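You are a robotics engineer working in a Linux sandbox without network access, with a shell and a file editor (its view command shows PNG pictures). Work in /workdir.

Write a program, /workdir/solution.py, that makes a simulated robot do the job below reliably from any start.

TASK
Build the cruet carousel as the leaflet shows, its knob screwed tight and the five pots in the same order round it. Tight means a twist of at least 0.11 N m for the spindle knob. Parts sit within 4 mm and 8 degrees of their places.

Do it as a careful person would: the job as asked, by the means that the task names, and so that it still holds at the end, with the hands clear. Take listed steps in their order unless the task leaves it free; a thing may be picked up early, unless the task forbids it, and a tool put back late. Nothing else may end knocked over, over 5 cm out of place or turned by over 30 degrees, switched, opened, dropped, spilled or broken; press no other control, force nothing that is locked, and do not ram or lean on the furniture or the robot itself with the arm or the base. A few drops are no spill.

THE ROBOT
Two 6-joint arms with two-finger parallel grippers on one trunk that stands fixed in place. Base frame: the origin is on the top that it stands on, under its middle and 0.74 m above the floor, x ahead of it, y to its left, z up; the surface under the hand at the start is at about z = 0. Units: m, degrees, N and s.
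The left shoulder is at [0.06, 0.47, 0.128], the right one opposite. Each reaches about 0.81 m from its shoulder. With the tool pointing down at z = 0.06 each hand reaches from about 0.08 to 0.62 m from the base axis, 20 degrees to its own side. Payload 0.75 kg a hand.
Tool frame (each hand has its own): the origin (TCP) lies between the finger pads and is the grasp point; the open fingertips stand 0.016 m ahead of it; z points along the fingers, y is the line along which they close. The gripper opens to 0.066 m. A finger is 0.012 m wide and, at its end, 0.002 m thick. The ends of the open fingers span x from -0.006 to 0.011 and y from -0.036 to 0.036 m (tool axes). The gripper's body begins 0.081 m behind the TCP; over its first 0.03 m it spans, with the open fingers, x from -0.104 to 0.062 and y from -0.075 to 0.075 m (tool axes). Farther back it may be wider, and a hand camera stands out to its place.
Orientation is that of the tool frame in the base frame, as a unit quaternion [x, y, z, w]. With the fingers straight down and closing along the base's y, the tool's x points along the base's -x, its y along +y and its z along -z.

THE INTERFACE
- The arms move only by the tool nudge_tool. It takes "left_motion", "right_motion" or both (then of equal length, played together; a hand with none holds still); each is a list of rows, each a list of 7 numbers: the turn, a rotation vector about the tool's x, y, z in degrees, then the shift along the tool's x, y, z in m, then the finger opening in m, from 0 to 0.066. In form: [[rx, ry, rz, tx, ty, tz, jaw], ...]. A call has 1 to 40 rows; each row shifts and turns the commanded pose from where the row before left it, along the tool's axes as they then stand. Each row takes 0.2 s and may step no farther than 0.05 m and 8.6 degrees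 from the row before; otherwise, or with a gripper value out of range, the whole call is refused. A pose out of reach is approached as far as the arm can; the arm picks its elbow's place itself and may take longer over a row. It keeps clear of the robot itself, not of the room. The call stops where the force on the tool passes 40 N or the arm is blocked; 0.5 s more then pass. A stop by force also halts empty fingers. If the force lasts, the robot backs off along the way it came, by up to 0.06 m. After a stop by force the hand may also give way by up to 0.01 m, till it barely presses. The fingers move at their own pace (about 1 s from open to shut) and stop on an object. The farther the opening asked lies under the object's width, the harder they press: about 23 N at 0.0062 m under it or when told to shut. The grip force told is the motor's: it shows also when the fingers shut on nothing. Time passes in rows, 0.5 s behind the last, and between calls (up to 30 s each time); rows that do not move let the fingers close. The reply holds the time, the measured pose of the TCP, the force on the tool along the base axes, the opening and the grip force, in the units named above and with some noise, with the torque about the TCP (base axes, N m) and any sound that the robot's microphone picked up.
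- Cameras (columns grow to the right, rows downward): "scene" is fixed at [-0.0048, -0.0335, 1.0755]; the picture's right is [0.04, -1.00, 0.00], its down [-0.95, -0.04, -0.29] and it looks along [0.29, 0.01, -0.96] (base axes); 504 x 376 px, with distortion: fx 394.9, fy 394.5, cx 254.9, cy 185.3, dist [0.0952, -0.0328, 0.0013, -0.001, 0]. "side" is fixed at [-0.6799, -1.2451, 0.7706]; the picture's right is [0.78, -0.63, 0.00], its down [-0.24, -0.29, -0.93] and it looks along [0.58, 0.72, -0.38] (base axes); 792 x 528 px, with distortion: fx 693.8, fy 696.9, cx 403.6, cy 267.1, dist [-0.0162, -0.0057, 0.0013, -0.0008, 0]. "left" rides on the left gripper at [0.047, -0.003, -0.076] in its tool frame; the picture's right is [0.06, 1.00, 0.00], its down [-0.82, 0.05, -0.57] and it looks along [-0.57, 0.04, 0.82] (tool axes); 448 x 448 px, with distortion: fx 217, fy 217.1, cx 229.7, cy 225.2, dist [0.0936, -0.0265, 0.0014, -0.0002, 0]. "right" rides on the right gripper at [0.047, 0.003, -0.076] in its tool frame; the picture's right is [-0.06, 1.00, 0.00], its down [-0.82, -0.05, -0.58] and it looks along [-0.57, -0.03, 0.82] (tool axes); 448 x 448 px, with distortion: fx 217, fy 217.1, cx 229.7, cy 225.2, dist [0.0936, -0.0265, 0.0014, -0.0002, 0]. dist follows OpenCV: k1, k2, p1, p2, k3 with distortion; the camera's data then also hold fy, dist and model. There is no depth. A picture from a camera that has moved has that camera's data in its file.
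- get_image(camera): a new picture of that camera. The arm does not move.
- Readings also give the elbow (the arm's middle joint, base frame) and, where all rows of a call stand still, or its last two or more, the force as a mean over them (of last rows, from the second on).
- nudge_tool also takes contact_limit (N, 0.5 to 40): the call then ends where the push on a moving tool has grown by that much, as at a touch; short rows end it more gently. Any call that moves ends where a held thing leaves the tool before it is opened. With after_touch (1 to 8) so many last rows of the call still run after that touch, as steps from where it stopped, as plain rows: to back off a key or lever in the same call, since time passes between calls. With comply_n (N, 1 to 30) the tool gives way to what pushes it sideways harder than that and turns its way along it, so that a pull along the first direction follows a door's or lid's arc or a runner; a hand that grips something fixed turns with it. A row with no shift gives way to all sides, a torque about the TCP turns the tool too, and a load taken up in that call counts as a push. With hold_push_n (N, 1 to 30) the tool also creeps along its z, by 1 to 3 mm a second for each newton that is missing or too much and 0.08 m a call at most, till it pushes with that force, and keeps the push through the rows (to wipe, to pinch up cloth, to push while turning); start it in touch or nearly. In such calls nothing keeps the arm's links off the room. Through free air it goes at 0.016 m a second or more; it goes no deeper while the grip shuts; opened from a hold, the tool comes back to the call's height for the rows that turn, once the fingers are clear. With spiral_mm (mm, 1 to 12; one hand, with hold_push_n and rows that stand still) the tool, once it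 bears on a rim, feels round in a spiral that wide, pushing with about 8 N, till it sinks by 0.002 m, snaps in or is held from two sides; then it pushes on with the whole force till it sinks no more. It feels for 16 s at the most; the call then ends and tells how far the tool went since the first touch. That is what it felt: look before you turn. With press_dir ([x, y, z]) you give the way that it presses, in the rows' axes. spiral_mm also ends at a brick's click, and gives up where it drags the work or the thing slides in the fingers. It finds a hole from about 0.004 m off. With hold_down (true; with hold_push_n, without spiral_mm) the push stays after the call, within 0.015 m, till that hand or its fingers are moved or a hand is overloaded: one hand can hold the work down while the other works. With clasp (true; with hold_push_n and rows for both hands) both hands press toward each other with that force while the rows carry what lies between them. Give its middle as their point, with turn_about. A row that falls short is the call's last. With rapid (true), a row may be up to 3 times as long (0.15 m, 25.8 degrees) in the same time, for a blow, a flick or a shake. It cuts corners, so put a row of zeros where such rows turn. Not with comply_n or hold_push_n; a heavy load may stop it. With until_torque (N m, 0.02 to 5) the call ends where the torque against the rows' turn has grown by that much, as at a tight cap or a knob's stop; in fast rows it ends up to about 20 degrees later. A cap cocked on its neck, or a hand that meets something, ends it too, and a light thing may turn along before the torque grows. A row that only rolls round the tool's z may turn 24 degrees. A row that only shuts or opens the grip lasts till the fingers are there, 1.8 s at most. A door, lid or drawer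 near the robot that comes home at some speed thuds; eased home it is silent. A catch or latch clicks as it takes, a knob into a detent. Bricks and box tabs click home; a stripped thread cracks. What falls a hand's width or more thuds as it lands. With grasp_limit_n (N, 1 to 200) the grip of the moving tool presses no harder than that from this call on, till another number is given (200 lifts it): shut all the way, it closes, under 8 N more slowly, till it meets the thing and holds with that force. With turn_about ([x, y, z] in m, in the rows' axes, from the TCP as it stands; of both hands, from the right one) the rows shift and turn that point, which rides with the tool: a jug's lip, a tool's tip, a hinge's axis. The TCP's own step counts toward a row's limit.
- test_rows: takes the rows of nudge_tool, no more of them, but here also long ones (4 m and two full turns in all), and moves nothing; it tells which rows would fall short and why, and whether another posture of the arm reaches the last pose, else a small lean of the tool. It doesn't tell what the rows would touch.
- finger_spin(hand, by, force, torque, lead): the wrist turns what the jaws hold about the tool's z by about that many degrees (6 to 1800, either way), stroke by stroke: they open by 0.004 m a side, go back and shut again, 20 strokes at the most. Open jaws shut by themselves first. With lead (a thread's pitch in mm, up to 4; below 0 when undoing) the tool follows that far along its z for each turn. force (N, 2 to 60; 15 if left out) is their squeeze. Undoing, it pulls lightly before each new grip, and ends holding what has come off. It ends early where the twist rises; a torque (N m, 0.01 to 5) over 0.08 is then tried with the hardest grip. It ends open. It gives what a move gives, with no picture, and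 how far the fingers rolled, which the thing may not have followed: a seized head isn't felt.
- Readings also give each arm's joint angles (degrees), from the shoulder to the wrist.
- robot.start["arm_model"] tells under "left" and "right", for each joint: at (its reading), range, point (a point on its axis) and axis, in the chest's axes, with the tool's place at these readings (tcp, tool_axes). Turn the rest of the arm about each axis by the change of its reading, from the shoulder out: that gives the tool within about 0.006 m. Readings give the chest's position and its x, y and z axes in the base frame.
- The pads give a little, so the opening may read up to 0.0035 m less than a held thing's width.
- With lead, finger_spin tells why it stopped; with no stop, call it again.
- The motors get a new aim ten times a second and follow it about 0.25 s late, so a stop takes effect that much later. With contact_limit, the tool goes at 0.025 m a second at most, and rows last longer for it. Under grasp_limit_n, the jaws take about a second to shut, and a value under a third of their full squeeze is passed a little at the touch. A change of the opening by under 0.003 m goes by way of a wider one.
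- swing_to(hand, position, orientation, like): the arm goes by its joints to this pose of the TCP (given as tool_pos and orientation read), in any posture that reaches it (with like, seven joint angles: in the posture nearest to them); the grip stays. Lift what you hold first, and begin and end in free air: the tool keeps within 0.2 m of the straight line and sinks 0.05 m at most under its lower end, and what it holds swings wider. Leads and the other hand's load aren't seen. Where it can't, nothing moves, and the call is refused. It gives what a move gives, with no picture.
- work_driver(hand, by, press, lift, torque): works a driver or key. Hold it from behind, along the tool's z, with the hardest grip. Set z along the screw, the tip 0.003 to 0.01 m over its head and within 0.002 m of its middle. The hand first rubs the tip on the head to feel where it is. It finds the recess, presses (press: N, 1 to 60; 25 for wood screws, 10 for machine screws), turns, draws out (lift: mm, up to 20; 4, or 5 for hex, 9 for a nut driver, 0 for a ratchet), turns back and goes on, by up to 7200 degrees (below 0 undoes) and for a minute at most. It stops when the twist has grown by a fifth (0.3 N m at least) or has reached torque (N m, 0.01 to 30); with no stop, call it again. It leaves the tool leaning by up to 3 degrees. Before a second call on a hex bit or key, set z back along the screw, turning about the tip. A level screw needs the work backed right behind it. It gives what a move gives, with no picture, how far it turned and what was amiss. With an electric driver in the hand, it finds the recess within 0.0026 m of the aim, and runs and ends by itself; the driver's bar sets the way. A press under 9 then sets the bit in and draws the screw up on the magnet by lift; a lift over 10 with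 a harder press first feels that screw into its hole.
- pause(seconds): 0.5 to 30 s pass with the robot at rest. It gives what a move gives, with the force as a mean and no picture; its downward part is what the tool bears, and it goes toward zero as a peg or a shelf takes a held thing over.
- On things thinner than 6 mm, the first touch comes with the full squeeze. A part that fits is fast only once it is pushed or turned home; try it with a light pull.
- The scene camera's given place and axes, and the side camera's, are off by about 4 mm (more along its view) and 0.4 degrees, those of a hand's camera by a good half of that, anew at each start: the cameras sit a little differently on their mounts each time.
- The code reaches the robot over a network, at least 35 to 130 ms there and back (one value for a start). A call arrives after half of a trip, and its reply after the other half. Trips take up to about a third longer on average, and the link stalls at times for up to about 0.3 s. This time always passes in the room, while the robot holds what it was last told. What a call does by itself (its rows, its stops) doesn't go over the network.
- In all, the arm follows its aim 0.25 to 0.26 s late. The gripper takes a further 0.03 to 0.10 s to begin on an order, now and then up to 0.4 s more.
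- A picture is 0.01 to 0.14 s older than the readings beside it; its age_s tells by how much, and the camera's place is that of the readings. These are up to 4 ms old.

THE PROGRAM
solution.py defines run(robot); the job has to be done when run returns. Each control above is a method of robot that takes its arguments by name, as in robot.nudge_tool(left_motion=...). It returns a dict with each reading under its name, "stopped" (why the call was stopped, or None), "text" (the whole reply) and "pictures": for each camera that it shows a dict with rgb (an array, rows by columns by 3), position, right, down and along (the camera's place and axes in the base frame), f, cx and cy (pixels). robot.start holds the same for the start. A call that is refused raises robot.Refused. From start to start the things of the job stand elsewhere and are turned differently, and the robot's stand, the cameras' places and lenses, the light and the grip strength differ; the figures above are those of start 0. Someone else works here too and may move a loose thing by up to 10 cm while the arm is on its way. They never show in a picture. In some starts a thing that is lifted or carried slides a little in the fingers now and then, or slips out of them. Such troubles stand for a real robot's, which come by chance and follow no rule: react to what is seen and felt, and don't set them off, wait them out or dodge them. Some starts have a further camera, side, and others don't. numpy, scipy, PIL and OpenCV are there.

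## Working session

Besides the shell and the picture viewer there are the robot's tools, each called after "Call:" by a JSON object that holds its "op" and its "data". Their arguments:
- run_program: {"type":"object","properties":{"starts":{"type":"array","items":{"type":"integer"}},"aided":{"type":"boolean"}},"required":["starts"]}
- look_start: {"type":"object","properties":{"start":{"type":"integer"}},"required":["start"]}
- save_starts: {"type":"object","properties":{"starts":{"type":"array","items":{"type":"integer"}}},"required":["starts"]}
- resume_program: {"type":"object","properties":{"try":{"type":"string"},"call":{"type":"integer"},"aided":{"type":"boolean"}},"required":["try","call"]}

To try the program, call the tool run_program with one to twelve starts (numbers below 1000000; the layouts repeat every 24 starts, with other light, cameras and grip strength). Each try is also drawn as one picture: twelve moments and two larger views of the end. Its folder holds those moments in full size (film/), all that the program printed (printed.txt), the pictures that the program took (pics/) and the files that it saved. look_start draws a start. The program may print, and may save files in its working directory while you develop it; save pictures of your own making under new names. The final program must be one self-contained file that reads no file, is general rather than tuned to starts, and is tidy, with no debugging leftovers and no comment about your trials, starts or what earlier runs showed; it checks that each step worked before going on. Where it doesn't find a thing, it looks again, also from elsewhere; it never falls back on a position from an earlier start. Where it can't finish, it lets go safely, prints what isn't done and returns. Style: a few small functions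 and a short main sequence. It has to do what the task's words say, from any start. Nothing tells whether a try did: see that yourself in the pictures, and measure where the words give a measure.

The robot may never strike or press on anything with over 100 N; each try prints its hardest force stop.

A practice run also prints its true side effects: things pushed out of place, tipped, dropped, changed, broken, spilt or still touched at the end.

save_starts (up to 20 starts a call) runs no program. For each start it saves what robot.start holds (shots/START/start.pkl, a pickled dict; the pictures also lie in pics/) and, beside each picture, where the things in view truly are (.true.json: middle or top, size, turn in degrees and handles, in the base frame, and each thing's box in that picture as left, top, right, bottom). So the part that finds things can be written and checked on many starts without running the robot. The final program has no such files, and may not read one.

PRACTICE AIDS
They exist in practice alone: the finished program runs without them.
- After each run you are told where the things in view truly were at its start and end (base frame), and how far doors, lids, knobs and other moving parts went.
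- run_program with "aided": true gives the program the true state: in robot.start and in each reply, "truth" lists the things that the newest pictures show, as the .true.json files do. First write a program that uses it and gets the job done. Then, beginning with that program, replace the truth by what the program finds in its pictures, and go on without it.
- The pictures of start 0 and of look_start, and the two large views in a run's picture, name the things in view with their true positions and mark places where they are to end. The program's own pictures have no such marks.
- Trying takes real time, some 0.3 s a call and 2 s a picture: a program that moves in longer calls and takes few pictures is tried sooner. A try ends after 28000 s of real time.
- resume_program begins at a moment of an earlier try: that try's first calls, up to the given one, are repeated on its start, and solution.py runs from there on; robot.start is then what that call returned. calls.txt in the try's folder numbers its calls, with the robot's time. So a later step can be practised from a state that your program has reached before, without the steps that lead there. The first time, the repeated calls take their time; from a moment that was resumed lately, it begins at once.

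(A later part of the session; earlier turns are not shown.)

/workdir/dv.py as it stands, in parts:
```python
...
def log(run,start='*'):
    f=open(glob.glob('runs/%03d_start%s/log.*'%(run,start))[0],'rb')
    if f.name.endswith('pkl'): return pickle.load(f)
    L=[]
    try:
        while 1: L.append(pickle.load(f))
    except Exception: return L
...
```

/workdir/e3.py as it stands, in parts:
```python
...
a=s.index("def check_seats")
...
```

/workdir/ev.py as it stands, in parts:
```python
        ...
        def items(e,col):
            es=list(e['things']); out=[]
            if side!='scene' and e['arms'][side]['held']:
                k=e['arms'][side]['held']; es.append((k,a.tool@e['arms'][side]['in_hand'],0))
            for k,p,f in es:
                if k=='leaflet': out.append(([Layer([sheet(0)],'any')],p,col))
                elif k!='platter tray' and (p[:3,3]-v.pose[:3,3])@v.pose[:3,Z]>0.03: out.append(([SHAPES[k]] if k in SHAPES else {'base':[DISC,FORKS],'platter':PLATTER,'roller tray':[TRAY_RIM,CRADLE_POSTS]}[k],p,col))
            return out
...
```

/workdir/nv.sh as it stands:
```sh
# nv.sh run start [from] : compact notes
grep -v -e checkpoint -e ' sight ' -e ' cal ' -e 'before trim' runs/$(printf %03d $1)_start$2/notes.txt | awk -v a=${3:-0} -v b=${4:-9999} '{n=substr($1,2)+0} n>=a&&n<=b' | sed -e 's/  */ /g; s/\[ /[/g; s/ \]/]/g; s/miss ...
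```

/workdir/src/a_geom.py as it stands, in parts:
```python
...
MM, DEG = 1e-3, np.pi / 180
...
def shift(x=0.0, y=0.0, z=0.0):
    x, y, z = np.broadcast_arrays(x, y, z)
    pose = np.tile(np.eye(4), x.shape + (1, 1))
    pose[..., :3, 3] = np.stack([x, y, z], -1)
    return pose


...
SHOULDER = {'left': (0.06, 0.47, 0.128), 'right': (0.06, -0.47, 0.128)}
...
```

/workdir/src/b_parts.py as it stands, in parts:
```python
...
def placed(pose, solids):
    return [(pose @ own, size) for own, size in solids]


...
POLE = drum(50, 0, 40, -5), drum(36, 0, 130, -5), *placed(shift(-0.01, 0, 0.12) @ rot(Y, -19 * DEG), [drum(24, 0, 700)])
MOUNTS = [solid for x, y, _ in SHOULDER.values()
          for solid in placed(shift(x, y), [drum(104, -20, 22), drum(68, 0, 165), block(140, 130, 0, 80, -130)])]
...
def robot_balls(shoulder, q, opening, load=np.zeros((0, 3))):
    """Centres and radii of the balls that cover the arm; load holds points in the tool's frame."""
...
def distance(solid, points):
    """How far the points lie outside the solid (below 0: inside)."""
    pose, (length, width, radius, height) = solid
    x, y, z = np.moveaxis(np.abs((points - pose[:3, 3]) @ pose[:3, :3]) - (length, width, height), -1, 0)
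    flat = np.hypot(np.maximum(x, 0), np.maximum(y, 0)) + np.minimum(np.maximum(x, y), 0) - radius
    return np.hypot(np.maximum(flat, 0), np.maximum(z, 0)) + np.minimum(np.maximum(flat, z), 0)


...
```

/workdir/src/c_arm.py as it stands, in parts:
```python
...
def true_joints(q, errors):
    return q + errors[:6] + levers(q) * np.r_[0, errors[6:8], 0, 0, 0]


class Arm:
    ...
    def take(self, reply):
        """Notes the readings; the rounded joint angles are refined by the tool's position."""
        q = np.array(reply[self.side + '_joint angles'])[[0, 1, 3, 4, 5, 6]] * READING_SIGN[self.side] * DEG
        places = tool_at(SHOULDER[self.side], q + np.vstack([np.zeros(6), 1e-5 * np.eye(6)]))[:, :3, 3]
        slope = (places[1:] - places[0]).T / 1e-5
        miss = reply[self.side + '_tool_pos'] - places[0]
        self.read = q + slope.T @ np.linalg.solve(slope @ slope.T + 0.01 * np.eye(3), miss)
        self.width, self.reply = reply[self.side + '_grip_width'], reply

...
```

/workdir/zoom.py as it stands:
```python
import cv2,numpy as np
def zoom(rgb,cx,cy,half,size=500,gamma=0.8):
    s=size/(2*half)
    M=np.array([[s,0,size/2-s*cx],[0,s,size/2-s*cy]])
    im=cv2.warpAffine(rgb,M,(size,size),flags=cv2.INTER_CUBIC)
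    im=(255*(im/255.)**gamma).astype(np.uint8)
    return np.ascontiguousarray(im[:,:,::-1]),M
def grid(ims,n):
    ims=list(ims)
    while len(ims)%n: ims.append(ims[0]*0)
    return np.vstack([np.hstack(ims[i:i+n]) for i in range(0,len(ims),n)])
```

View /workdir/v/c.png

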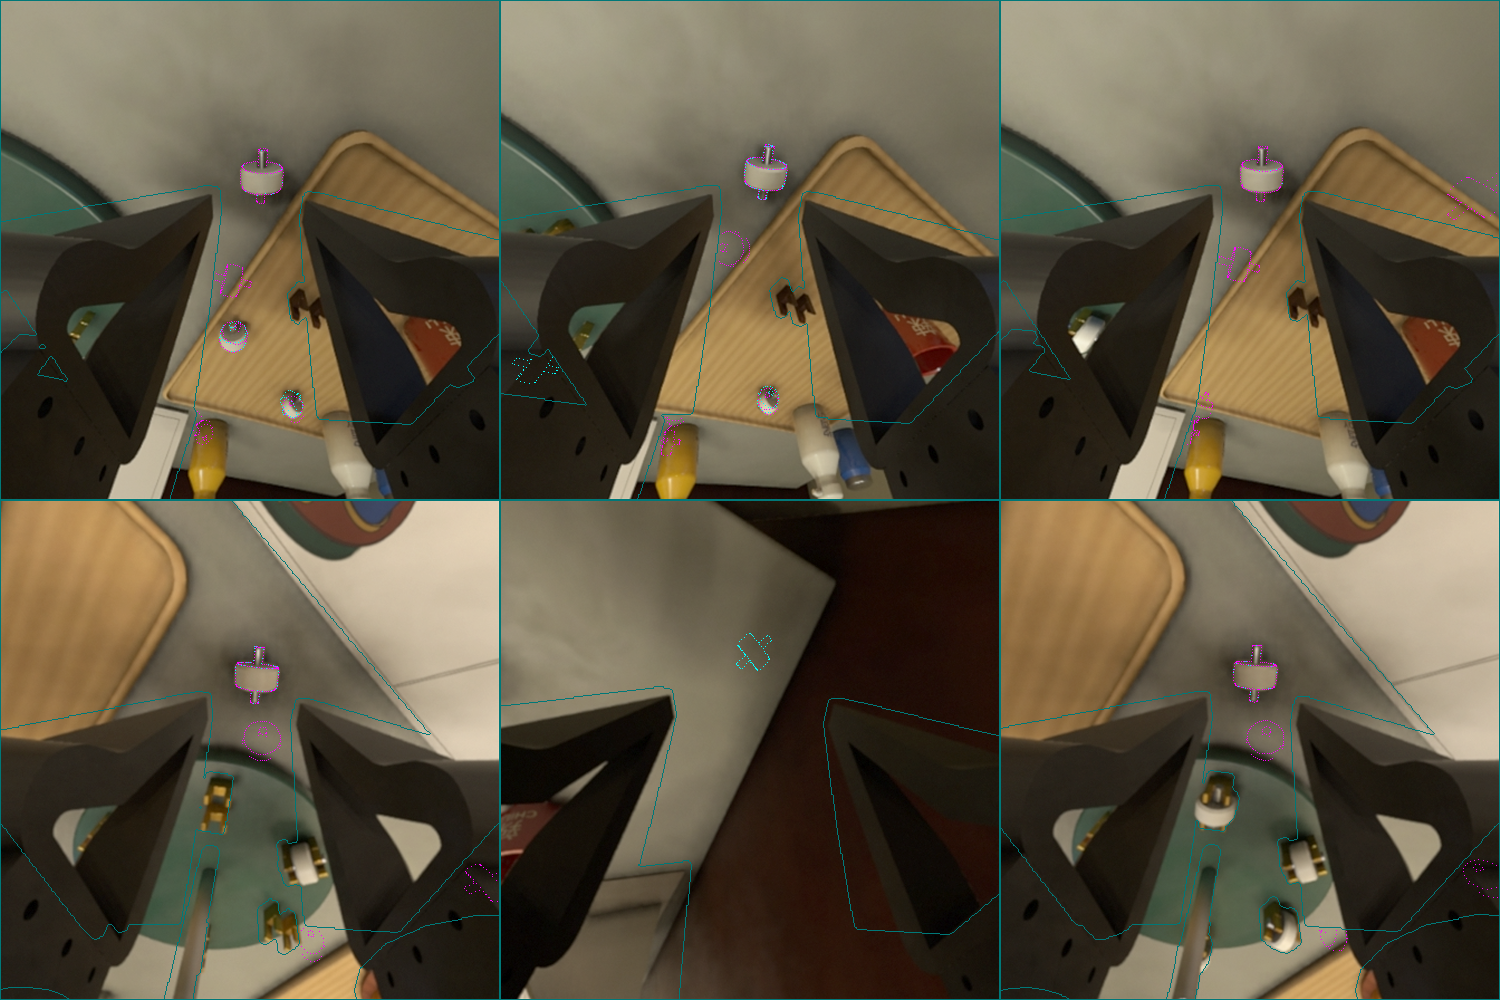

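```bash
cd /workdir && cat > t48.py <<'E'
from dv import *
run,st=int(sys.argv[1]),sys.argv[2]; L=log(run,st)
for e in L:
    if e['n'] in map(int,sys.argv[3].split(',')):
        kw={k:(np.round(v,4).tolist() if 'motion' in k and len(v)<4 else len(v) if 'motion' in k else v) for k,v in e['kw'].items()}
        print(e['n'],e['name'],kw); print('  ',e['r']['text'][:int(sys.argv[4]) if len(sys.argv)>4 else 400].replace('\n',' | '))
        for s in e['arms']:
            if s+'_motion' in e['kw']: print('   before read',e['arms'][s]['read']/DEG,'aim',e['arms'][s]['aim']/DEG,'after',e['r'][s+'_joint angles'])
E
python t48.py 25 46 88,89,170,171; sh nv.sh 25 43 69 100; grep -c . runs/025_start*/notes.txt; grep -h TROUBLE runs/025_start{35,36,62,39,32,34}/notes.txt | cut -d' ' -f2- | sort | uniq -c | sort -rn
```

```text
88 nudge_tool {'right_motion': 4}
   t: 199.2 | left_tool_pos: [0.3111, 0.4714, 0.4171] | left_orientation: [-0.005, 0.984, -0.008, 0.176] | left_ft_force: [3.7, 0.2, 3.2] | left_torque: [-0.03, -0.1, 0.02] | left_grip_width: 0.0659 | left_grasp_force: 0.1 | left_joint angles: [-1.2, -22.6, 0.0, 76.5, 1.2, 106.0, -0.2] | left_elbow: [-0.0004, 0.4675, 0.4278] | right_tool_pos: [0.0741, -0.0402, 0.039] | right_orientation: [0.566, 0.824, 0.006, -0.018] | ri
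   before read [ 87.82  18.02  96.29   1.41  63.5  151.8 ] aim [ 87.96  18.09  95.12   1.47  63.9  151.77] after [87.5, 21.0, 0.0, 98.5, 1.6, 58.7, 155.7]
89 nudge_tool {'right_motion': [[-0.0164, -0.0549, -0.4429, 0.0006, -0.003, 0.0117, 0.038], [-0.064, 0.0485, -0.054, -0.0001, -0.0002, 0.0083, 0.038], [-0.1047, 0.0076, -0.0807, -0.0001, 0.0001, 0.0045, 0.038]], 'contact_limit': 20}
   t: 200.0 | left_tool_pos: [0.3109, 0.4712, 0.4172] | left_orientation: [-0.005, 0.984, -0.008, 0.176] | left_ft_force: [3.5, -0.4, 2.5] | left_torque: [0.0, -0.1, -0.02] | left_grip_width: 0.0659 | left_grasp_force: 0.1 | left_joint angles: [-1.3, -22.6, 0.0, 76.5, 1.2, 106.0, -0.2] | left_elbow: [-0.0004, 0.4675, 0.4278] | right_tool_pos: [0.0739, -0.0395, 0.0342] | right_orientation: [0.568, 0.823, 0.006, -0.017] | r
   before read [ 87.49  20.94  98.6    1.59  58.79 155.7 ] aim [ 87.4   20.67  98.63   1.61  58.63 155.95] after [87.5, 21.6, 0.0, 98.7, 1.6, 58.0, 155.8]
170 nudge_tool {'right_motion': 4}
   t: 466.3 | left_tool_pos: [0.3109, 0.4686, 0.4179] | left_orientation: [0.001, 0.984, -0.01, 0.175] | left_ft_force: [2.6, 0.6, 1.5] | left_torque: [0.01, -0.06, -0.01] | left_grip_width: 0.0661 | left_grasp_force: 0.1 | left_joint angles: [-0.9, -22.6, 0.0, 76.3, 1.5, 106.1, -0.3] | left_elbow: [0.0011, 0.4691, 0.4267] | right_tool_pos: [0.0726, -0.0393, 0.0412] | right_orientation: [0.579, 0.815, 0.01, -0.02] | right
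   before read [ 87.64  18.23  96.1    1.37  63.8  151.3 ] aim [ 87.78  18.03  96.26   1.51  63.55 151.45] after [87.7, 20.6, 0.0, 98.7, 1.6, 58.4, 157.6]
171 nudge_tool {'right_motion': 4, 'contact_limit': 20}
   t: 467.2 | left_tool_pos: [0.3109, 0.4686, 0.4179] | left_orientation: [0.001, 0.984, -0.01, 0.175] | left_ft_force: [2.5, 0.1, 3.1] | left_torque: [-0.01, -0.01, -0.04] | left_grip_width: 0.0661 | left_grasp_force: 0.0 | left_joint angles: [-0.9, -22.6, 0.0, 76.3, 1.5, 106.1, -0.3] | left_elbow: [0.0011, 0.4691, 0.4267] | right_tool_pos: [0.0728, -0.0396, 0.0402] | right_orientation: [0.579, 0.815, 0.009, -0.019] | ri
   before read [ 87.69  20.55  98.76   1.6   58.46 157.6 ] aim [ 87.82  20.59  98.66   1.65  58.54 157.86] after [87.7, 20.8, 0.0, 98.7, 1.6, 58.4, 157.6]
#69 refit base 0.8259 379 [0.06 0.11 -0.07][-0.62 -0.41 0.37]
#69 seated roller 0.5712 [-2.62 -3.06 -0.86][1.15 -0.39 -0.03] 4.124
#71 choice roller right 5.265 0.024 20.03 True
#73 pick change [-0.01 -0.01 1.39][-1.66 -0.42 0.03]
#75 pick error [-0.1 -0.03 0.17][0.35 -1.31 2.83]
#76 width 0.0228
#78 held roller 0.4986 [-0.07 -2.09 0.18][0.71 1.11 0.28]
#78 refit base 0.8211 531 [0.22 0.04 0.05][0.77 2.23 0.22]
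#80 hover error [-0.24 0.53 -0.06][-0.18 0.09 0.05]
#81 put error [1.39 -1.04 0.05][1.78 5.27 13.49]
#82 put again [1.47 -0.82 -0.14][0.95 4.07 4.15]
#84 held roller 0.251 [0.29 -1.92 -0.69][4.21 -0.72 1.21]
#84 refit base 0.8305 472 [0.3 0.02 0.04][-0.16 -0.09 0.41]
#85 hover error [0.05 -0.02 0.04][-0.18 0.03 1.09]
#86 put error [1.14 -0.73 0.04][0.28 4.2 7.03]
#87 put again [1.33 -0.86 0.11][0.62 4.61 6.55]
#89 held roller 0.2709 [-0.18 3.01 0.39][1.55 0.09 -1.28]
#89 refit base 0.8327 490 [0.28 0.03 -0.04][0.35 0.2 0.27]
#92 hover error [0.05 -0.08 -0.06][0.42 -0.18 0.48]
#93 put error [1.11 -0.62 0.07][0.28 3.13 9.17]
#94 put again [1.68 -0.54 -0.14][0.18 4.81 7.39]
#94 TROUBLE the roller does not go down into its place
#98 held roller 0.25 [-0. 0. 0.][0. 0. 0.]
#99 hover error [0.1 0.01 0.16][0.34 0.79 0.18]
#100 put error [0.21 0.23 0.23][-0.31 1.22 1.03]
runs/025_start32/notes.txt:255
runs/025_start33/notes.txt:544
runs/025_start34/notes.txt:265
runs/025_start35/notes.txt:284
runs/025_start36/notes.txt:287
runs/025_start39/notes.txt:363
runs/025_start41/notes.txt:184
runs/025_start43/notes.txt:241
runs/025_start46/notes.txt:514
runs/025_start49/notes.txt:281
runs/025_start51/notes.txt:533
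runs/025_start62/notes.txt:338
     10 TROUBLE the roller is not where it was
      3 TROUBLE the lid is not where it was
      3 TROUBLE the left arm was stopped: out of reach
      2 TROUBLE the soy is not where it was
      2 TROUBLE the platter is not where it was
      2 TROUBLE no grip on the roller is free
      1 TROUBLE the right arm was stopped: out of reach
      1 TROUBLE the pepper is not where it was
      1 TROUBLE the left arm was stopped: stopped in row 2 (left hand): the force on the tool changed by as much as was asked; the commanded pose now lies on the row's line, as far along as the tool got
      1 TROUBLE the left arm was stopped: stopped in row 11 (left hand): the held thing left the tool; the commanded pose is now the measured one
      1 TROUBLE no free way for the left arm
```

```bash
cd /workdir && cat > t49.py <<'E'
from dv import *
import re
for spec in sys.argv[1:]:
  run,st=spec.split(':'); L=log(int(run),st)
  for e in L:
    t=e['r']['text']
    if 'out of reach' in t:
        s=[s for s in e['arms'] if s+'_motion' in e['kw']][0]
        print(spec,e['n'],s,np.array(e['r'][s+'_tool_pos']),e['r'][s+'_joint angles'],[l for l in t.split('\n') if 'out of reach' in l])
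E
python t49.py 25:46 25:35 25:36 25:62 25:39 25:32 25:34 25:41 25:33 | cut -c1-520
```

```text
25:46 89 right [ 0.07 -0.04  0.03] [87.5, 21.6, 0.0, 98.7, 1.6, 58.0, 155.8] ["right hand out of reach, approached as far as the arm can: row 1 (row 1: the arm would meet the robot's body; short by 0.006 m and 0.0 degrees)"]
25:46 171 right [ 0.07 -0.04  0.04] [87.7, 20.8, 0.0, 98.7, 1.6, 58.4, 157.6] ["right hand out of reach, approached as far as the arm can: row 1 (row 1: the arm would meet the robot's body; short by 0.009 m and 0.0 degrees)"]
25:35 162 left [0.21 0.43 0.09] [4.5, -30.6, 0.0, 147.4, 10.3, 67.5, 58.7] ["left hand out of reach, approached as far as the arm can: row 5 (row 5: the arm would meet the robot's body; short by 0.005 m and 3.0 degrees)"]
25:35 188 left [0.21 0.43 0.08] [3.4, -29.2, 0.0, 147.4, 10.7, 67.5, 59.3] ["left hand out of reach, approached as far as the arm can: row 5 (row 5: the arm would meet the robot's body; short by 0.004 m and 2.0 degrees)"]
25:35 194 left [0.21 0.42 0.09] [17.2, -34.3, 0.0, 147.5, 1.5, 67.2, 72.4] ["left hand out of reach, approached as far as the arm can: row 3 (row 3: the arm would meet the robot's body; short by 0.004 m and 2.0 degrees)"]
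25:39 75 left [0.03 0.15 0.31] [96.0, 7.3, 0.0, 66.6, -0.8, 125.7, -6.3] ['left hand out of reach, approached as far as the arm can: row 6 (row 6: joint 5 at its end (1 is at the shoulder); short by 0.037 m and 4.0 degrees)']
25:39 215 left [0.11 0.48 0.32] [-3.9, -50.5, 0.0, 108.5, -0.9, 125.5, -44.7] ['left hand out of reach, approached as far as the arm can: row 8 (row 8: joint 5 at its end (1 is at the shoulder); short by 0.034 m and 5.0 degrees)']
25:32 357 right [ 0.07 -0.31  0.05] [97.5, -24.9, 0.0, 151.2, -11.5, 58.3, 141.8] ["right hand out of reach, approached as far as the arm can: row 1 (row 1: the arm would meet the robot's body; short by 0.006 m and 0.0 degrees)"]
25:33 821 left [0.31 0.54 0.44] [-11.9, -8.3, 0.0, 54.9, -5.0, 125.4, -77.5] ['left hand out of reach, approached as far as the arm can: row 11 (row 11: joint 5 at its end (1 is at the shoulder); short by 0.036 m and 2.0 degrees)']
```

```bash
cd /workdir && for s in 35 36 62 39 32 34; do echo "== $s"; grep TROUBLE runs/025_start$s/notes.txt | cut -c1-110; done
```

```text
== 35
#80 TROUBLE no grip on the roller is free
#162 TROUBLE the left arm was stopped: out of reach
#165 TROUBLE the roller is not where it was
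#188 TROUBLE the left arm was stopped: out of reach
#194 TROUBLE the left arm was stopped: out of reach
== 36
#75 TROUBLE the roller is not where it was
#320 TROUBLE no free way for the left arm
== 62
#353 TROUBLE the soy is not where it was
#373 TROUBLE the soy is not where it was
#456 TROUBLE the lid is not where it was
#459 TROUBLE the lid is not where it was
#480 TROUBLE the lid is not where it was
== 39
#81 TROUBLE the roller is not where it was
#151 TROUBLE the roller is not where it was
#153 TROUBLE the roller is not where it was
#220 TROUBLE no grip on the roller is free
#222 TROUBLE the roller is not where it was
#249 TROUBLE the roller is not where it was
#260 TROUBLE the roller is not where it was
#294 TROUBLE the roller is not where it was
#304 TROUBLE the roller is not where it was
#386 TROUBLE the left arm was stopped: stopped in row 2 (left hand): the force on the tool changed by as much 
#542 TROUBLE the platter is not where it was
== 32
#357 TROUBLE the right arm was stopped: out of reach
#376 TROUBLE the platter is not where it was
== 34
#328 TROUBLE the left arm was stopped: stopped in row 11 (left hand): the held thing left the tool; the comman
#332 TROUBLE the pepper is not where it was
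```

```bash
cd /workdir && cat > t50.py <<'E'
from dv import *
stand=list(POLE)+MOUNTS
rows=[]
for d in sorted(glob.glob('runs/02[2-5]_start*')):
  run,st=int(d[5:8]),d.split('start')[1]
  try: L=log(run,st)
  except Exception: continue
  for e,nx in zip(L,L[1:]):
    if e['name']!='nudge_tool' or 'arms' not in nx: continue
    s=[s for s in e['arms'] if s+'_motion' in e['kw']][0]; a=nx['arms'][s]
    hit="robot's body" in e['r']['text']
    out=[]
    for q,sh,st_ in ((a['read'],np.array(SHOULDER[s]),stand),(true_joints(a['read'],a['errors']),SHOULDER[s]+a['errors'][14:],placed(shift(*np.mean([x['errors'][14:16] for x in nx['arms'].values()],0)*(0.7,0.95)),stand))):
        c,r=robot_balls(sh,q[None],a['width'])
        g=[(distance(so,c[0])-r) for so in st_]; k=int(np.argmin([x.min() for x in g])); out+=[round(g[k].min()/MM,1),k,int(g[k].argmin())]
    if hit or out[0]<24: rows.append((out[0],hit,run,st,e['n'],s,out,np.round(e['r'][s+'_tool_pos'],3).tolist()))
  del L
seen=set()
for r in sorted(rows):
    k=(r[2],r[3],r[4]//6,r[1])
    if k not in seen: seen.add(k); print(r[1:])
E
python t50.py | head -50
```

```text
(False, 25, '46', 170, 'right', [np.float64(-0.5), 1, 74, np.float64(8.2), 1, 74], [0.073, -0.039, 0.041])
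(True, 25, '46', 171, 'right', [np.float64(-0.4), 1, 74, np.float64(8.3), 1, 74], [0.073, -0.04, 0.04])
(True, 25, '46', 89, 'right', [np.float64(1.0), 1, 74, np.float64(9.7), 1, 74], [0.074, -0.04, 0.034])
(False, 25, '46', 88, 'right', [np.float64(1.8), 1, 74, np.float64(10.6), 1, 74], [0.074, -0.04, 0.039])
(False, 25, '49', 214, 'right', [np.float64(3.3), 1, 82, np.float64(17.0), 1, 82], [0.101, 0.01, 0.046])
(False, 25, '51', 125, 'left', [np.float64(6.1), 1, 65, np.float64(9.0), 1, 65], [0.106, -0.032, 0.068])
(False, 25, '43', 143, 'left', [np.float64(6.2), 1, 89, np.float64(13.7), 1, 89], [0.094, 0.078, 0.017])
(False, 25, '39', 373, 'right', [np.float64(6.6), 1, 65, np.float64(4.8), 1, 65], [0.054, -0.105, 0.048])
(False, 25, '49', 216, 'right', [np.float64(6.9), 1, 82, np.float64(21.1), 1, 82], [0.105, 0.01, 0.017])
(False, 25, '49', 137, 'left', [np.float64(7.5), 1, 89, np.float64(17.3), 1, 89], [0.091, -0.076, 0.027])
(False, 25, '49', 138, 'left', [np.float64(7.6), 1, 89, np.float64(17.4), 1, 89], [0.091, -0.076, 0.027])
(False, 25, '32', 127, 'left', [np.float64(9.6), 1, 89, np.float64(-0.4), 1, 89], [0.07, 0.127, 0.021])
(False, 25, '51', 138, 'right', [np.float64(9.9), 1, 90, np.float64(1.8), 1, 90], [0.125, 0.011, 0.022])
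(False, 25, '43', 101, 'right', [np.float64(10.4), 1, 65, np.float64(6.4), 1, 65], [0.126, -0.016, 0.016])
(False, 25, '39', 603, 'left', [np.float64(10.8), 1, 89, np.float64(12.9), 1, 89], [0.072, 0.095, 0.042])
(True, 25, '35', 194, 'left', [np.float64(10.8), 4, 82, np.float64(12.2), 4, 82], [0.206, 0.42, 0.092])
(False, 25, '51', 207, 'left', [np.float64(11.0), 3, 40, np.float64(13.3), 3, 40], [0.078, 0.336, 0.027])
(False, 25, '43', 131, 'left', [np.float64(11.1), 1, 73, np.float64(16.2), 1, 73], [0.057, 0.083, 0.066])
(False, 25, '51', 129, 'left', [np.float64(11.2), 1, 65, np.float64(12.5), 1, 65], [0.125, -0.001, 0.036])
(False, 25, '43', 76, 'right', [np.float64(12.0), 1, 74, np.float64(9.4), 1, 74], [0.084, 0.053, 0.022])
(False, 25, '36', 226, 'right', [np.float64(12.9), 1, 73, np.float64(11.6), 1, 73], [0.122, 0.013, 0.046])
(False, 25, '39', 398, 'left', [np.float64(12.9), 1, 65, np.float64(12.7), 1, 65], [0.074, -0.099, 0.019])
(False, 25, '32', 366, 'right', [np.float64(13.2), 7, 90, np.float64(13.6), 7, 90], [0.079, -0.317, 0.028])
(False, 25, '39', 320, 'left', [np.float64(13.3), 2, 73, np.float64(14.1), 2, 73], [0.034, 0.097, 0.079])
(False, 25, '43', 102, 'right', [np.float64(13.4), 1, 65, np.float64(11.6), 1, 65], [0.116, -0.033, 0.068])
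(False, 25, '39', 327, 'left', [np.float64(14.2), 1, 73, np.float64(14.5), 1, 73], [0.068, 0.097, 0.043])
(True, 25, '35', 162, 'left', [np.float64(14.3), 4, 82, np.float64(14.9), 4, 82], [0.21, 0.425, 0.085])
(False, 25, '36', 88, 'left', [np.float64(14.4), 1, 65, np.float64(18.0), 1, 65], [0.116, -0.005, 0.032])
(False, 25, '32', 100, 'left', [np.float64(14.6), 1, 89, np.float64(7.3), 1, 89], [0.127, -0.015, 0.04])
(True, 25, '35', 188, 'left', [np.float64(14.7), 4, 82, np.float64(15.1), 4, 82], [0.209, 0.427, 0.081])
(False, 25, '35', 256, 'left', [np.float64(15.0), 1, 74, np.float64(14.8), 1, 74], [0.107, -0.036, 0.024])
(False, 25, '49', 146, 'right', [np.float64(15.6), 1, 73, np.float64(19.8), 1, 73], [0.093, -0.071, 0.017])
(False, 25, '46', 182, 'right', [np.float64(15.7), 0, 58, np.float64(19.0), 1, 84], [0.076, -0.041, 0.017])
(False, 25, '32', 365, 'right', [np.float64(15.8), 7, 90, np.float64(17.9), 7, 90], [0.084, -0.314, 0.051])
(False, 25, '36', 83, 'left', [np.float64(16.8), 1, 65, np.float64(15.5), 1, 65], [0.102, -0.032, 0.072])
(False, 25, '43', 134, 'left', [np.float64(16.8), 1, 90, np.float64(18.3), 1, 90], [0.093, 0.083, 0.031])
(False, 25, '32', 323, 'left', [np.float64(17.9), 2, 89, np.float64(10.5), 2, 89], [0.109, -0.011, 0.125])
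(False, 25, '39', 619, 'left', [np.float64(18.0), 3, 40, np.float64(17.8), 3, 13], [0.079, 0.338, 0.041])
(False, 25, '33', 726, 'right', [np.float64(18.1), 2, 74, np.float64(23.9), 2, 74], [-0.051, -0.095, 0.172])
(False, 25, '36', 239, 'left', [np.float64(18.5), 1, 74, np.float64(20.6), 1, 74], [0.123, -0.0, 0.022])
(True, 25, '51', 159, 'left', [np.float64(18.5), 3, 40, np.float64(21.2), 3, 40], [0.075, 0.332, 0.042])
(False, 25, '39', 378, 'right', [np.float64(18.7), 1, 65, np.float64(16.8), 1, 65], [0.075, -0.106, 0.023])
(False, 25, '34', 373, 'left', [np.float64(18.8), 3, 40, np.float64(14.2), 3, 40], [0.081, 0.334, 0.038])
(False, 25, '35', 135, 'left', [np.float64(18.8), 3, 22, np.float64(24.1), 3, 22], [0.079, 0.329, 0.018])
(True, 25, '51', 170, 'left', [np.float64(19.1), 3, 40, np.float64(21.7), 3, 40], [0.076, 0.333, 0.045])
(True, 25, '51', 179, 'left', [np.float64(19.6), 3, 40, np.float64(22.1), 3, 40], [0.075, 0.333, 0.047])
(True, 25, '51', 198, 'left', [np.float64(19.7), 3, 40, np.float64(22.3), 3, 40], [0.075, 0.333, 0.046])
(False, 25, '51', 137, 'right', [np.float64(20.1), 1, 90, np.float64(11.5), 1, 90], [0.122, 0.012, 0.046])
(False, 25, '32', 353, 'right', [np.float64(20.9), 7, 89, np.float64(14.2), 7, 89], [0.071, -0.313, 0.056])
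(True, 25, '32', 357, 'right', [np.float64(21.4), 7, 89, np.float64(14.1), 7, 89], [0.073, -0.311, 0.051])
```

```bash
cd /workdir && python ev.py 500 110 25:43:73,78,84,89,98,105
```

```text
(no output)
```

View /workdir/v/c.png

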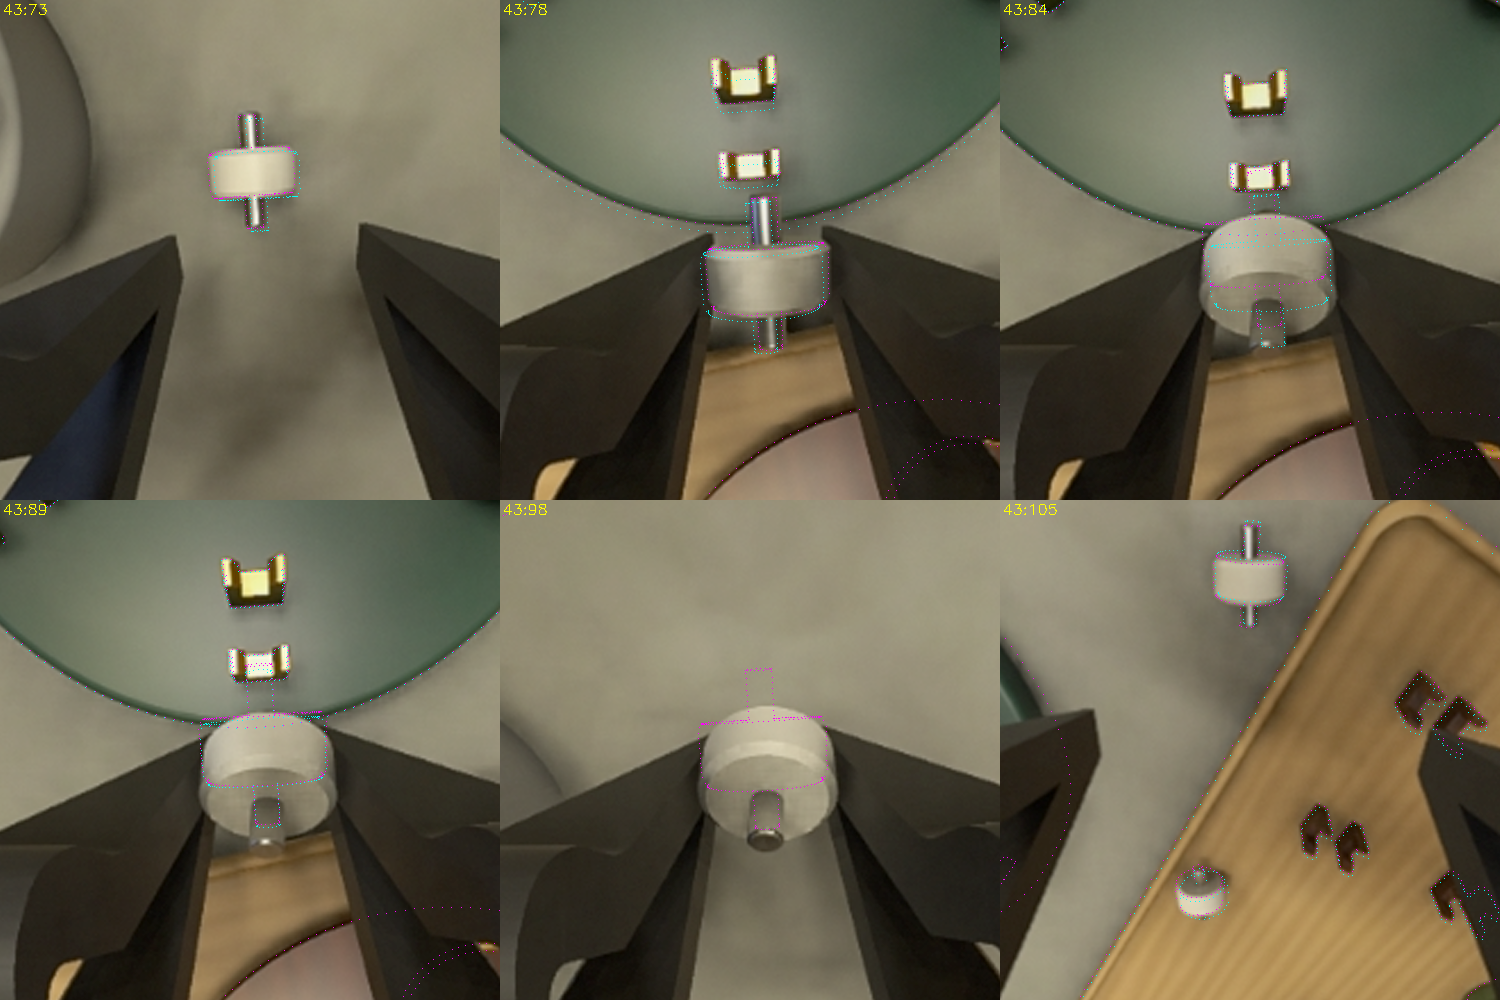

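```bash
cd /workdir && grep -n checkpoint runs/025_start33/notes.txt | awk '{print $3}' | tr '\n' ' '; echo; sh nv.sh 25 33 300 420 | grep -v -e sweep | head -70; cat t43.py
```

```text
40_roller 57_roller 74_roller 89_roller 105_roller 120_roller 124_roller 156_roller 174_platter 179_roller 196_platter 220_knob 237_knob 289_knob 325_vinegar 341_soy 358_pepper 373_pepper 377_pepper 581_pepper 770_pepper 970_pepper 
#301 stroke 144.7 0.03028 0.0285 [-1.64 1.15 22.48] 1276
#306 stroke 144.5 0.02224 0.0286 [-1.02 0.75 22.83] 1566
#311 stroke 144.3 -0.038 0.0284 [-0.46 0.23 23.17] 1855
#316 STOPPED nudge_tool stopped in row 10 (left hand): the torque grew by the amount asked; the commanded pose is now the measured one
#316 stroke -60.36 -0.09134 0.0283 [-2.22 0.54 24.57] 2144
#322 twist 0.02626 [0.08, 0.14, 0.13, 0.18, 0.17, 0.19]
#328 choice vinegar left -0.7675 0.046 0.1746 True
#330 pick change [0.04 -0.16 -1.12][0.63 -0.32 -0.12]
#332 pick error [0.11 0.18 -0.26][-0.17 -0.97 -0.35]
#333 width 0.0442
#335 held vinegar 0.5976 [-0.33 -0.5 -0.][0.28 0.61 0.25]
#335 refit platter 0.9816 381 [-0.01 -0.87 0.32][-0.8 2.2 -0.65]
#336 hover error [0.5 -0.32 0.16][0.94 -0.14 -0.22]
#337 put error [0.08 0.03 -0.16][-0.09 -0.12 -1.69]
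#341 refit platter 0.9746 236 [0.54 -0.29 -0.01][0.14 -0.51 0.03]
#341 askew 0.745 0.6173 [-13.98 4.33 155.17][7.54 -2.92 5.47]
#341 seated vinegar 0.745 [-0.33 -0.9 -2.56][-0.35 1.03 -0.24] 0.9561
#343 choice soy left -0.4297 0.046 0.1026 True
#345 pick change [-0.02 0.03 -1.8][-0.35 -0.18 0.47]
#347 pick error [0.32 0.06 -0.23][-0.61 0.35 -0.21]
#348 width 0.0439
#350 held soy 0.7098 [-0.49 -0.65 -0.][0.42 0.17 2.61]
#350 refit platter 0.988 415 [-0.1 0.02 -0.13][1.24 0.17 -0.37]
#352 hover error [-0.09 0.09 -0.01][-0.62 0.67 -1.39]
#353 put error [-0.25 -0.19 0.04][1.05 -0.43 3.67]
#354 put again [-0.1 -0.13 0.][0.56 -0.25 -1.54]
#358 refit platter 1 199 [-0.23 0.25 0.43][-0.72 -0.46 -0.91]
#358 askew 0.7209 0.4884 [8.76 -12.26 -122.99][9.4 -3.98 5.19]
#358 seated soy 0.7209 [-0.44 -0.42 -1.66][0.23 -0.02 -0.22] 0.6115
#360 choice pepper left -0.02717 0.046 0.248 True
#362 pick change [-0.11 -0.1 -1.19][0.22 -0.38 0.01]
#364 pick error [0.03 0.12 -0.14][-0.9 -1.15 -1.85]
#365 width 0.044
#368 held pepper 0.25 [0. 0. -0.][0. 0. -0.]
#368 refit platter 0.9568 347 [0.47 0.32 0.74][0.01 -1.7 0.63]
#372 hover error [-1.57 -1.15 0.17][5.58 -2.65 17.07]
#373 STOPPED nudge_tool stopped in row 6 (left hand): the force on the tool passed its limit at 40 N (the readings are from after the stop); the commanded pose is now the
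#373 TROUBLE the left arm was stopped: stopped in row 6 (left hand): the force on the tool passed its limit at 40 N (the readings are from after the stop); the commanded 
#377 TROUBLE the pepper is not where it was
from dv import *
run,st,a,b=map(int,sys.argv[1:5]); name=sys.argv[5]
L=log(run,st); last=None
for e in L:
    if not a<=e['n']<=b: continue
    t=e['r'].get('truth') or []; t=t['things'] if isinstance(t,dict) else t
    k=[x for x in t if name in x['name']]; bs=[x for x in t if x['name']=='cruet platter']
    kw=e['kw']; side='left' if 'left_motion' in kw else 'right' if 'right_motion' in kw else kw.get('hand',kw.get('camera'))
    if side=='scene': continue
    m=np.array(kw.get(side+'_motion',[[0]*7])); r=e['r']; out=''
    if bs and k:
        P=mock.true_pose(S,bs[0]); c=np.array(k[0]['centre'])
        rs=[s.pose[:3,3] for s in ring_seats(Thing('platter',P))]; d=min(((c-x) for x in rs),key=norm); out=str(d[:2]*1e3)
    A=e['arms'][side]
    print(e['n'],e['name'][:5],len(m),'jaw %.0f'%(m[-1,6]*1e3),r.get(side+'_grip_width'),r.get(side+'_tool_pos'),'F',r.get(side+'_ft_force'),'|',[(x['centre'],x['tilt']) for x in k],[(x['centre'][:2],x['yaw']) for x in bs],out)
```

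```bash
cd /workdir && python t43.py 25 33 361 378 pepper; python t48.py 25 33 365,366,367,373 2000 | grep -v "^   before" | sed -e 's/left_joint.*right_elbow[^|]*|//' | cut -c1-900; python ev.py 400 224 25:33:360,362,368,377
```

```text
361 nudge 6 jaw 66 0.0662 [0.5849, 0.2821, 0.0965] F [-21.9, 9.1, -4.8] | [([0.583, 0.279, 0.032], 0)] [([0.234, 0.03], 46.0)] [316.12 181.59]
362 get_i 1 jaw 0 None None F None | [([0.583, 0.279, 0.032], 0)] [([0.234, 0.03], 46.0)] [316.12 181.59]
363 nudge 4 jaw 66 0.0662 [0.5856, 0.2793, 0.063] F [3.8, -0.8, 3.8] | [([0.583, 0.279, 0.032], 0)] [([0.234, 0.03], 46.0)] [316.12 181.59]
364 nudge 3 jaw 66 0.0662 [0.5844, 0.2781, 0.0399] F [4.1, -1.9, 4.3] | [([0.583, 0.279, 0.032], 0)] [([0.234, 0.03], 46.0)] [316.12 181.59]
365 nudge 1 jaw 0 0.044 [0.5844, 0.2782, 0.0395] F [-3.3, 1.7, 4.8] | [([0.582, 0.279, 0.032], 0)] [([0.234, 0.03], 46.0)] [315.12 181.59]
366 nudge 40 jaw 0 0.0366 [0.2217, 0.0848, 0.1886] F [5.3, -13.4, 2.9] | [([0.219, 0.089, 0.149], 0)] [([0.234, 0.03], 46.0)] [38.95  6.9 ]
367 nudge 10 jaw 0 0.0366 [0.154, 0.096, 0.129] F [-1.0, -4.1, 21.2] | [([0.151, 0.099, 0.089], 0)] [([0.234, 0.03], 47.0)] [-28.15  17.85]
368 get_i 1 jaw 0 None None F None | [([0.151, 0.099, 0.089], 0)] [([0.234, 0.03], 47.0)] [-28.15  17.85]
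369 nudge 7 jaw 0 0.0367 [0.1898, 0.0725, 0.1229] F [3.8, 3.4, 15.3] | [([0.173, 0.084, 0.089], 46)] [([0.233, 0.03], 47.0)] [-5.15  2.85]
370 nudge 1 jaw 0 0.0367 [0.1896, 0.0733, 0.1236] F [4.2, 0.5, 15.2] | [([0.172, 0.085, 0.09], 45)] [([0.233, 0.031], 47.0)] [-6.15  2.85]
371 nudge 1 jaw 0 0.0367 [0.1888, 0.0744, 0.1242] F [6.0, -1.9, 16.7] | [([0.172, 0.086, 0.09], 44)] [([0.233, 0.031], 46.0)] [-7.05  2.9 ]
372 nudge 1 jaw 0 0.0368 [0.1879, 0.0749, 0.1244] F [6.0, -2.9, 17.7] | [([0.171, 0.086, 0.09], 43)] [([0.233, 0.031], 46.0)] [-8.05  2.9 ]
373 nudge 6 jaw 0 0.0367 [0.1996, 0.0672, 0.114] F [0.4, -0.1, -0.7] | [([0.179, 0.08, 0.085], 63)] [([0.233, 0.031], 48.0)] [ 1.74 -1.18]
374 nudge 1 jaw 0 0.0362 [0.1998, 0.0671, 0.1141] F [1.6, 0.7, -1.0] | [([0.18, 0.079, 0.085], 64)] [([0.233, 0.031], 48.0)] [ 2.74 -2.18]
375 swing 1 jaw 0 0.0358 [0.2003, 0.067, 0.1144] F [0.5, 2.1, -1.4] | [([0.18, 0.08, 0.084], 64)] [([0.233, 0.031], 48.0)] [ 2.74 -1.18]
376 nudge 4 jaw 66 0.0656 [0.183, 0.0966, 0.234] F [0.5, -0.9, -6.6] | [([0.187, 0.076, 0.078], 80)] [([0.233, 0.031], 47.0)] [ 8.85 -6.15]
377 get_i 1 jaw 0 None None F None | [([0.187, 0.076, 0.078], 80)] [([0.233, 0.031], 47.0)] [ 8.85 -6.15]
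378 nudge 4 jaw 66 0.0656 [0.2874, 0.1452, 0.2346] F [-5.0, 9.2, -5.7] | [([0.187, 0.076, 0.078], 80)] [([0.233, 0.031], 47.0)] [ 8.85 -6.15]
365 nudge_tool {'left_motion': [[0, 0, 0, 0, 0, 0, 0]]}
   t: 796.4 | left_tool_pos: [0.5844, 0.2782, 0.0395] | left_orientation: [-0.442, 0.896, 0.029, 0.03] | left_ft_force: [-3.3, 1.7, 4.8] | left_mean force: [-1.98, 0.99, 4.43] | left_torque: [-0.19, -0.04, 0.01] | left_grip_width: 0.044 | left_grasp_force: 32.9 |  left joints allow a turn about the tool's z of: [250.0, -100.0] | chest position: [0.0, -0.0001, 0.1282] | chest axes: [[1.0, 0.0, 0.0001], [0.0, 1.0, 0.0], [-0.0001, 0.0, 1.0]]
366 nudge_tool {'left_motion': 40}
   t: 805.4 | left_tool_pos: [0.2217, 0.0848, 0.1886] | left_orientation: [0.997, 0.058, 0.043, -0.014] | left_ft_force: [5.3, -13.4, 2.9] | left_torque: [0.16, 0.17, 0.04] | left_grip_width: 0.0366 | left_grasp_force: 28.5 |  left joints allow a turn about the tool's z of: [70.0, -270.0] | chest position: [0.0, -0.0001, 0.1282] | chest axes: [[1.0, 0.0, 0.0], [0.0, 1.0, 0.0], [0.0, 0.0, 1.0]]
367 nudge_tool {'left_motion': 10}
   t: 808.0 | left_tool_pos: [0.154, 0.096, 0.129] | left_orientation: [0.952, -0.305, 0.039, -0.017] | left_ft_force: [-1.0, -4.1, 21.2] | left_torque: [0.55, 0.09, 0.22] | left_grip_width: 0.0366 | left_grasp_force: 28.4 |  left joints allow a turn about the tool's z of: [40.0, -310.0] | chest position: [0.0, -0.0001, 0.1282] | chest axes: [[1.0, 0.0, 0.0001], [0.0, 1.0, 0.0001], [-0.0001, -0.0001, 1.0]]
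373 nudge_tool {'left_motion': 6}
   t: 815.6 | left_tool_pos: [0.1996, 0.0672, 0.114] | left_orientation: [0.952, -0.297, 0.076, 0.011] | left_ft_force: [0.4, -0.1, -0.7] | left_torque: [-0.07, 0.09, 0.03] | left_grip_width: 0.0367 | left_grasp_force: 29.0 |  left joints allow a turn about the tool's z of: [30.0, -310.0] | chest position: [0.0, -0.0001, 0.1282] | chest axes: [[1.0, 0.0, 0.0], [0.0, 1.0, 0.0], [0.0, 0.0, 1.0]] | stops so far: 1, the hardest at 40 N | stopped in row 6 (left hand): the force on the tool passed its limit at 40 N (the readings are from after the stop); the commanded pose is now the measured one
```

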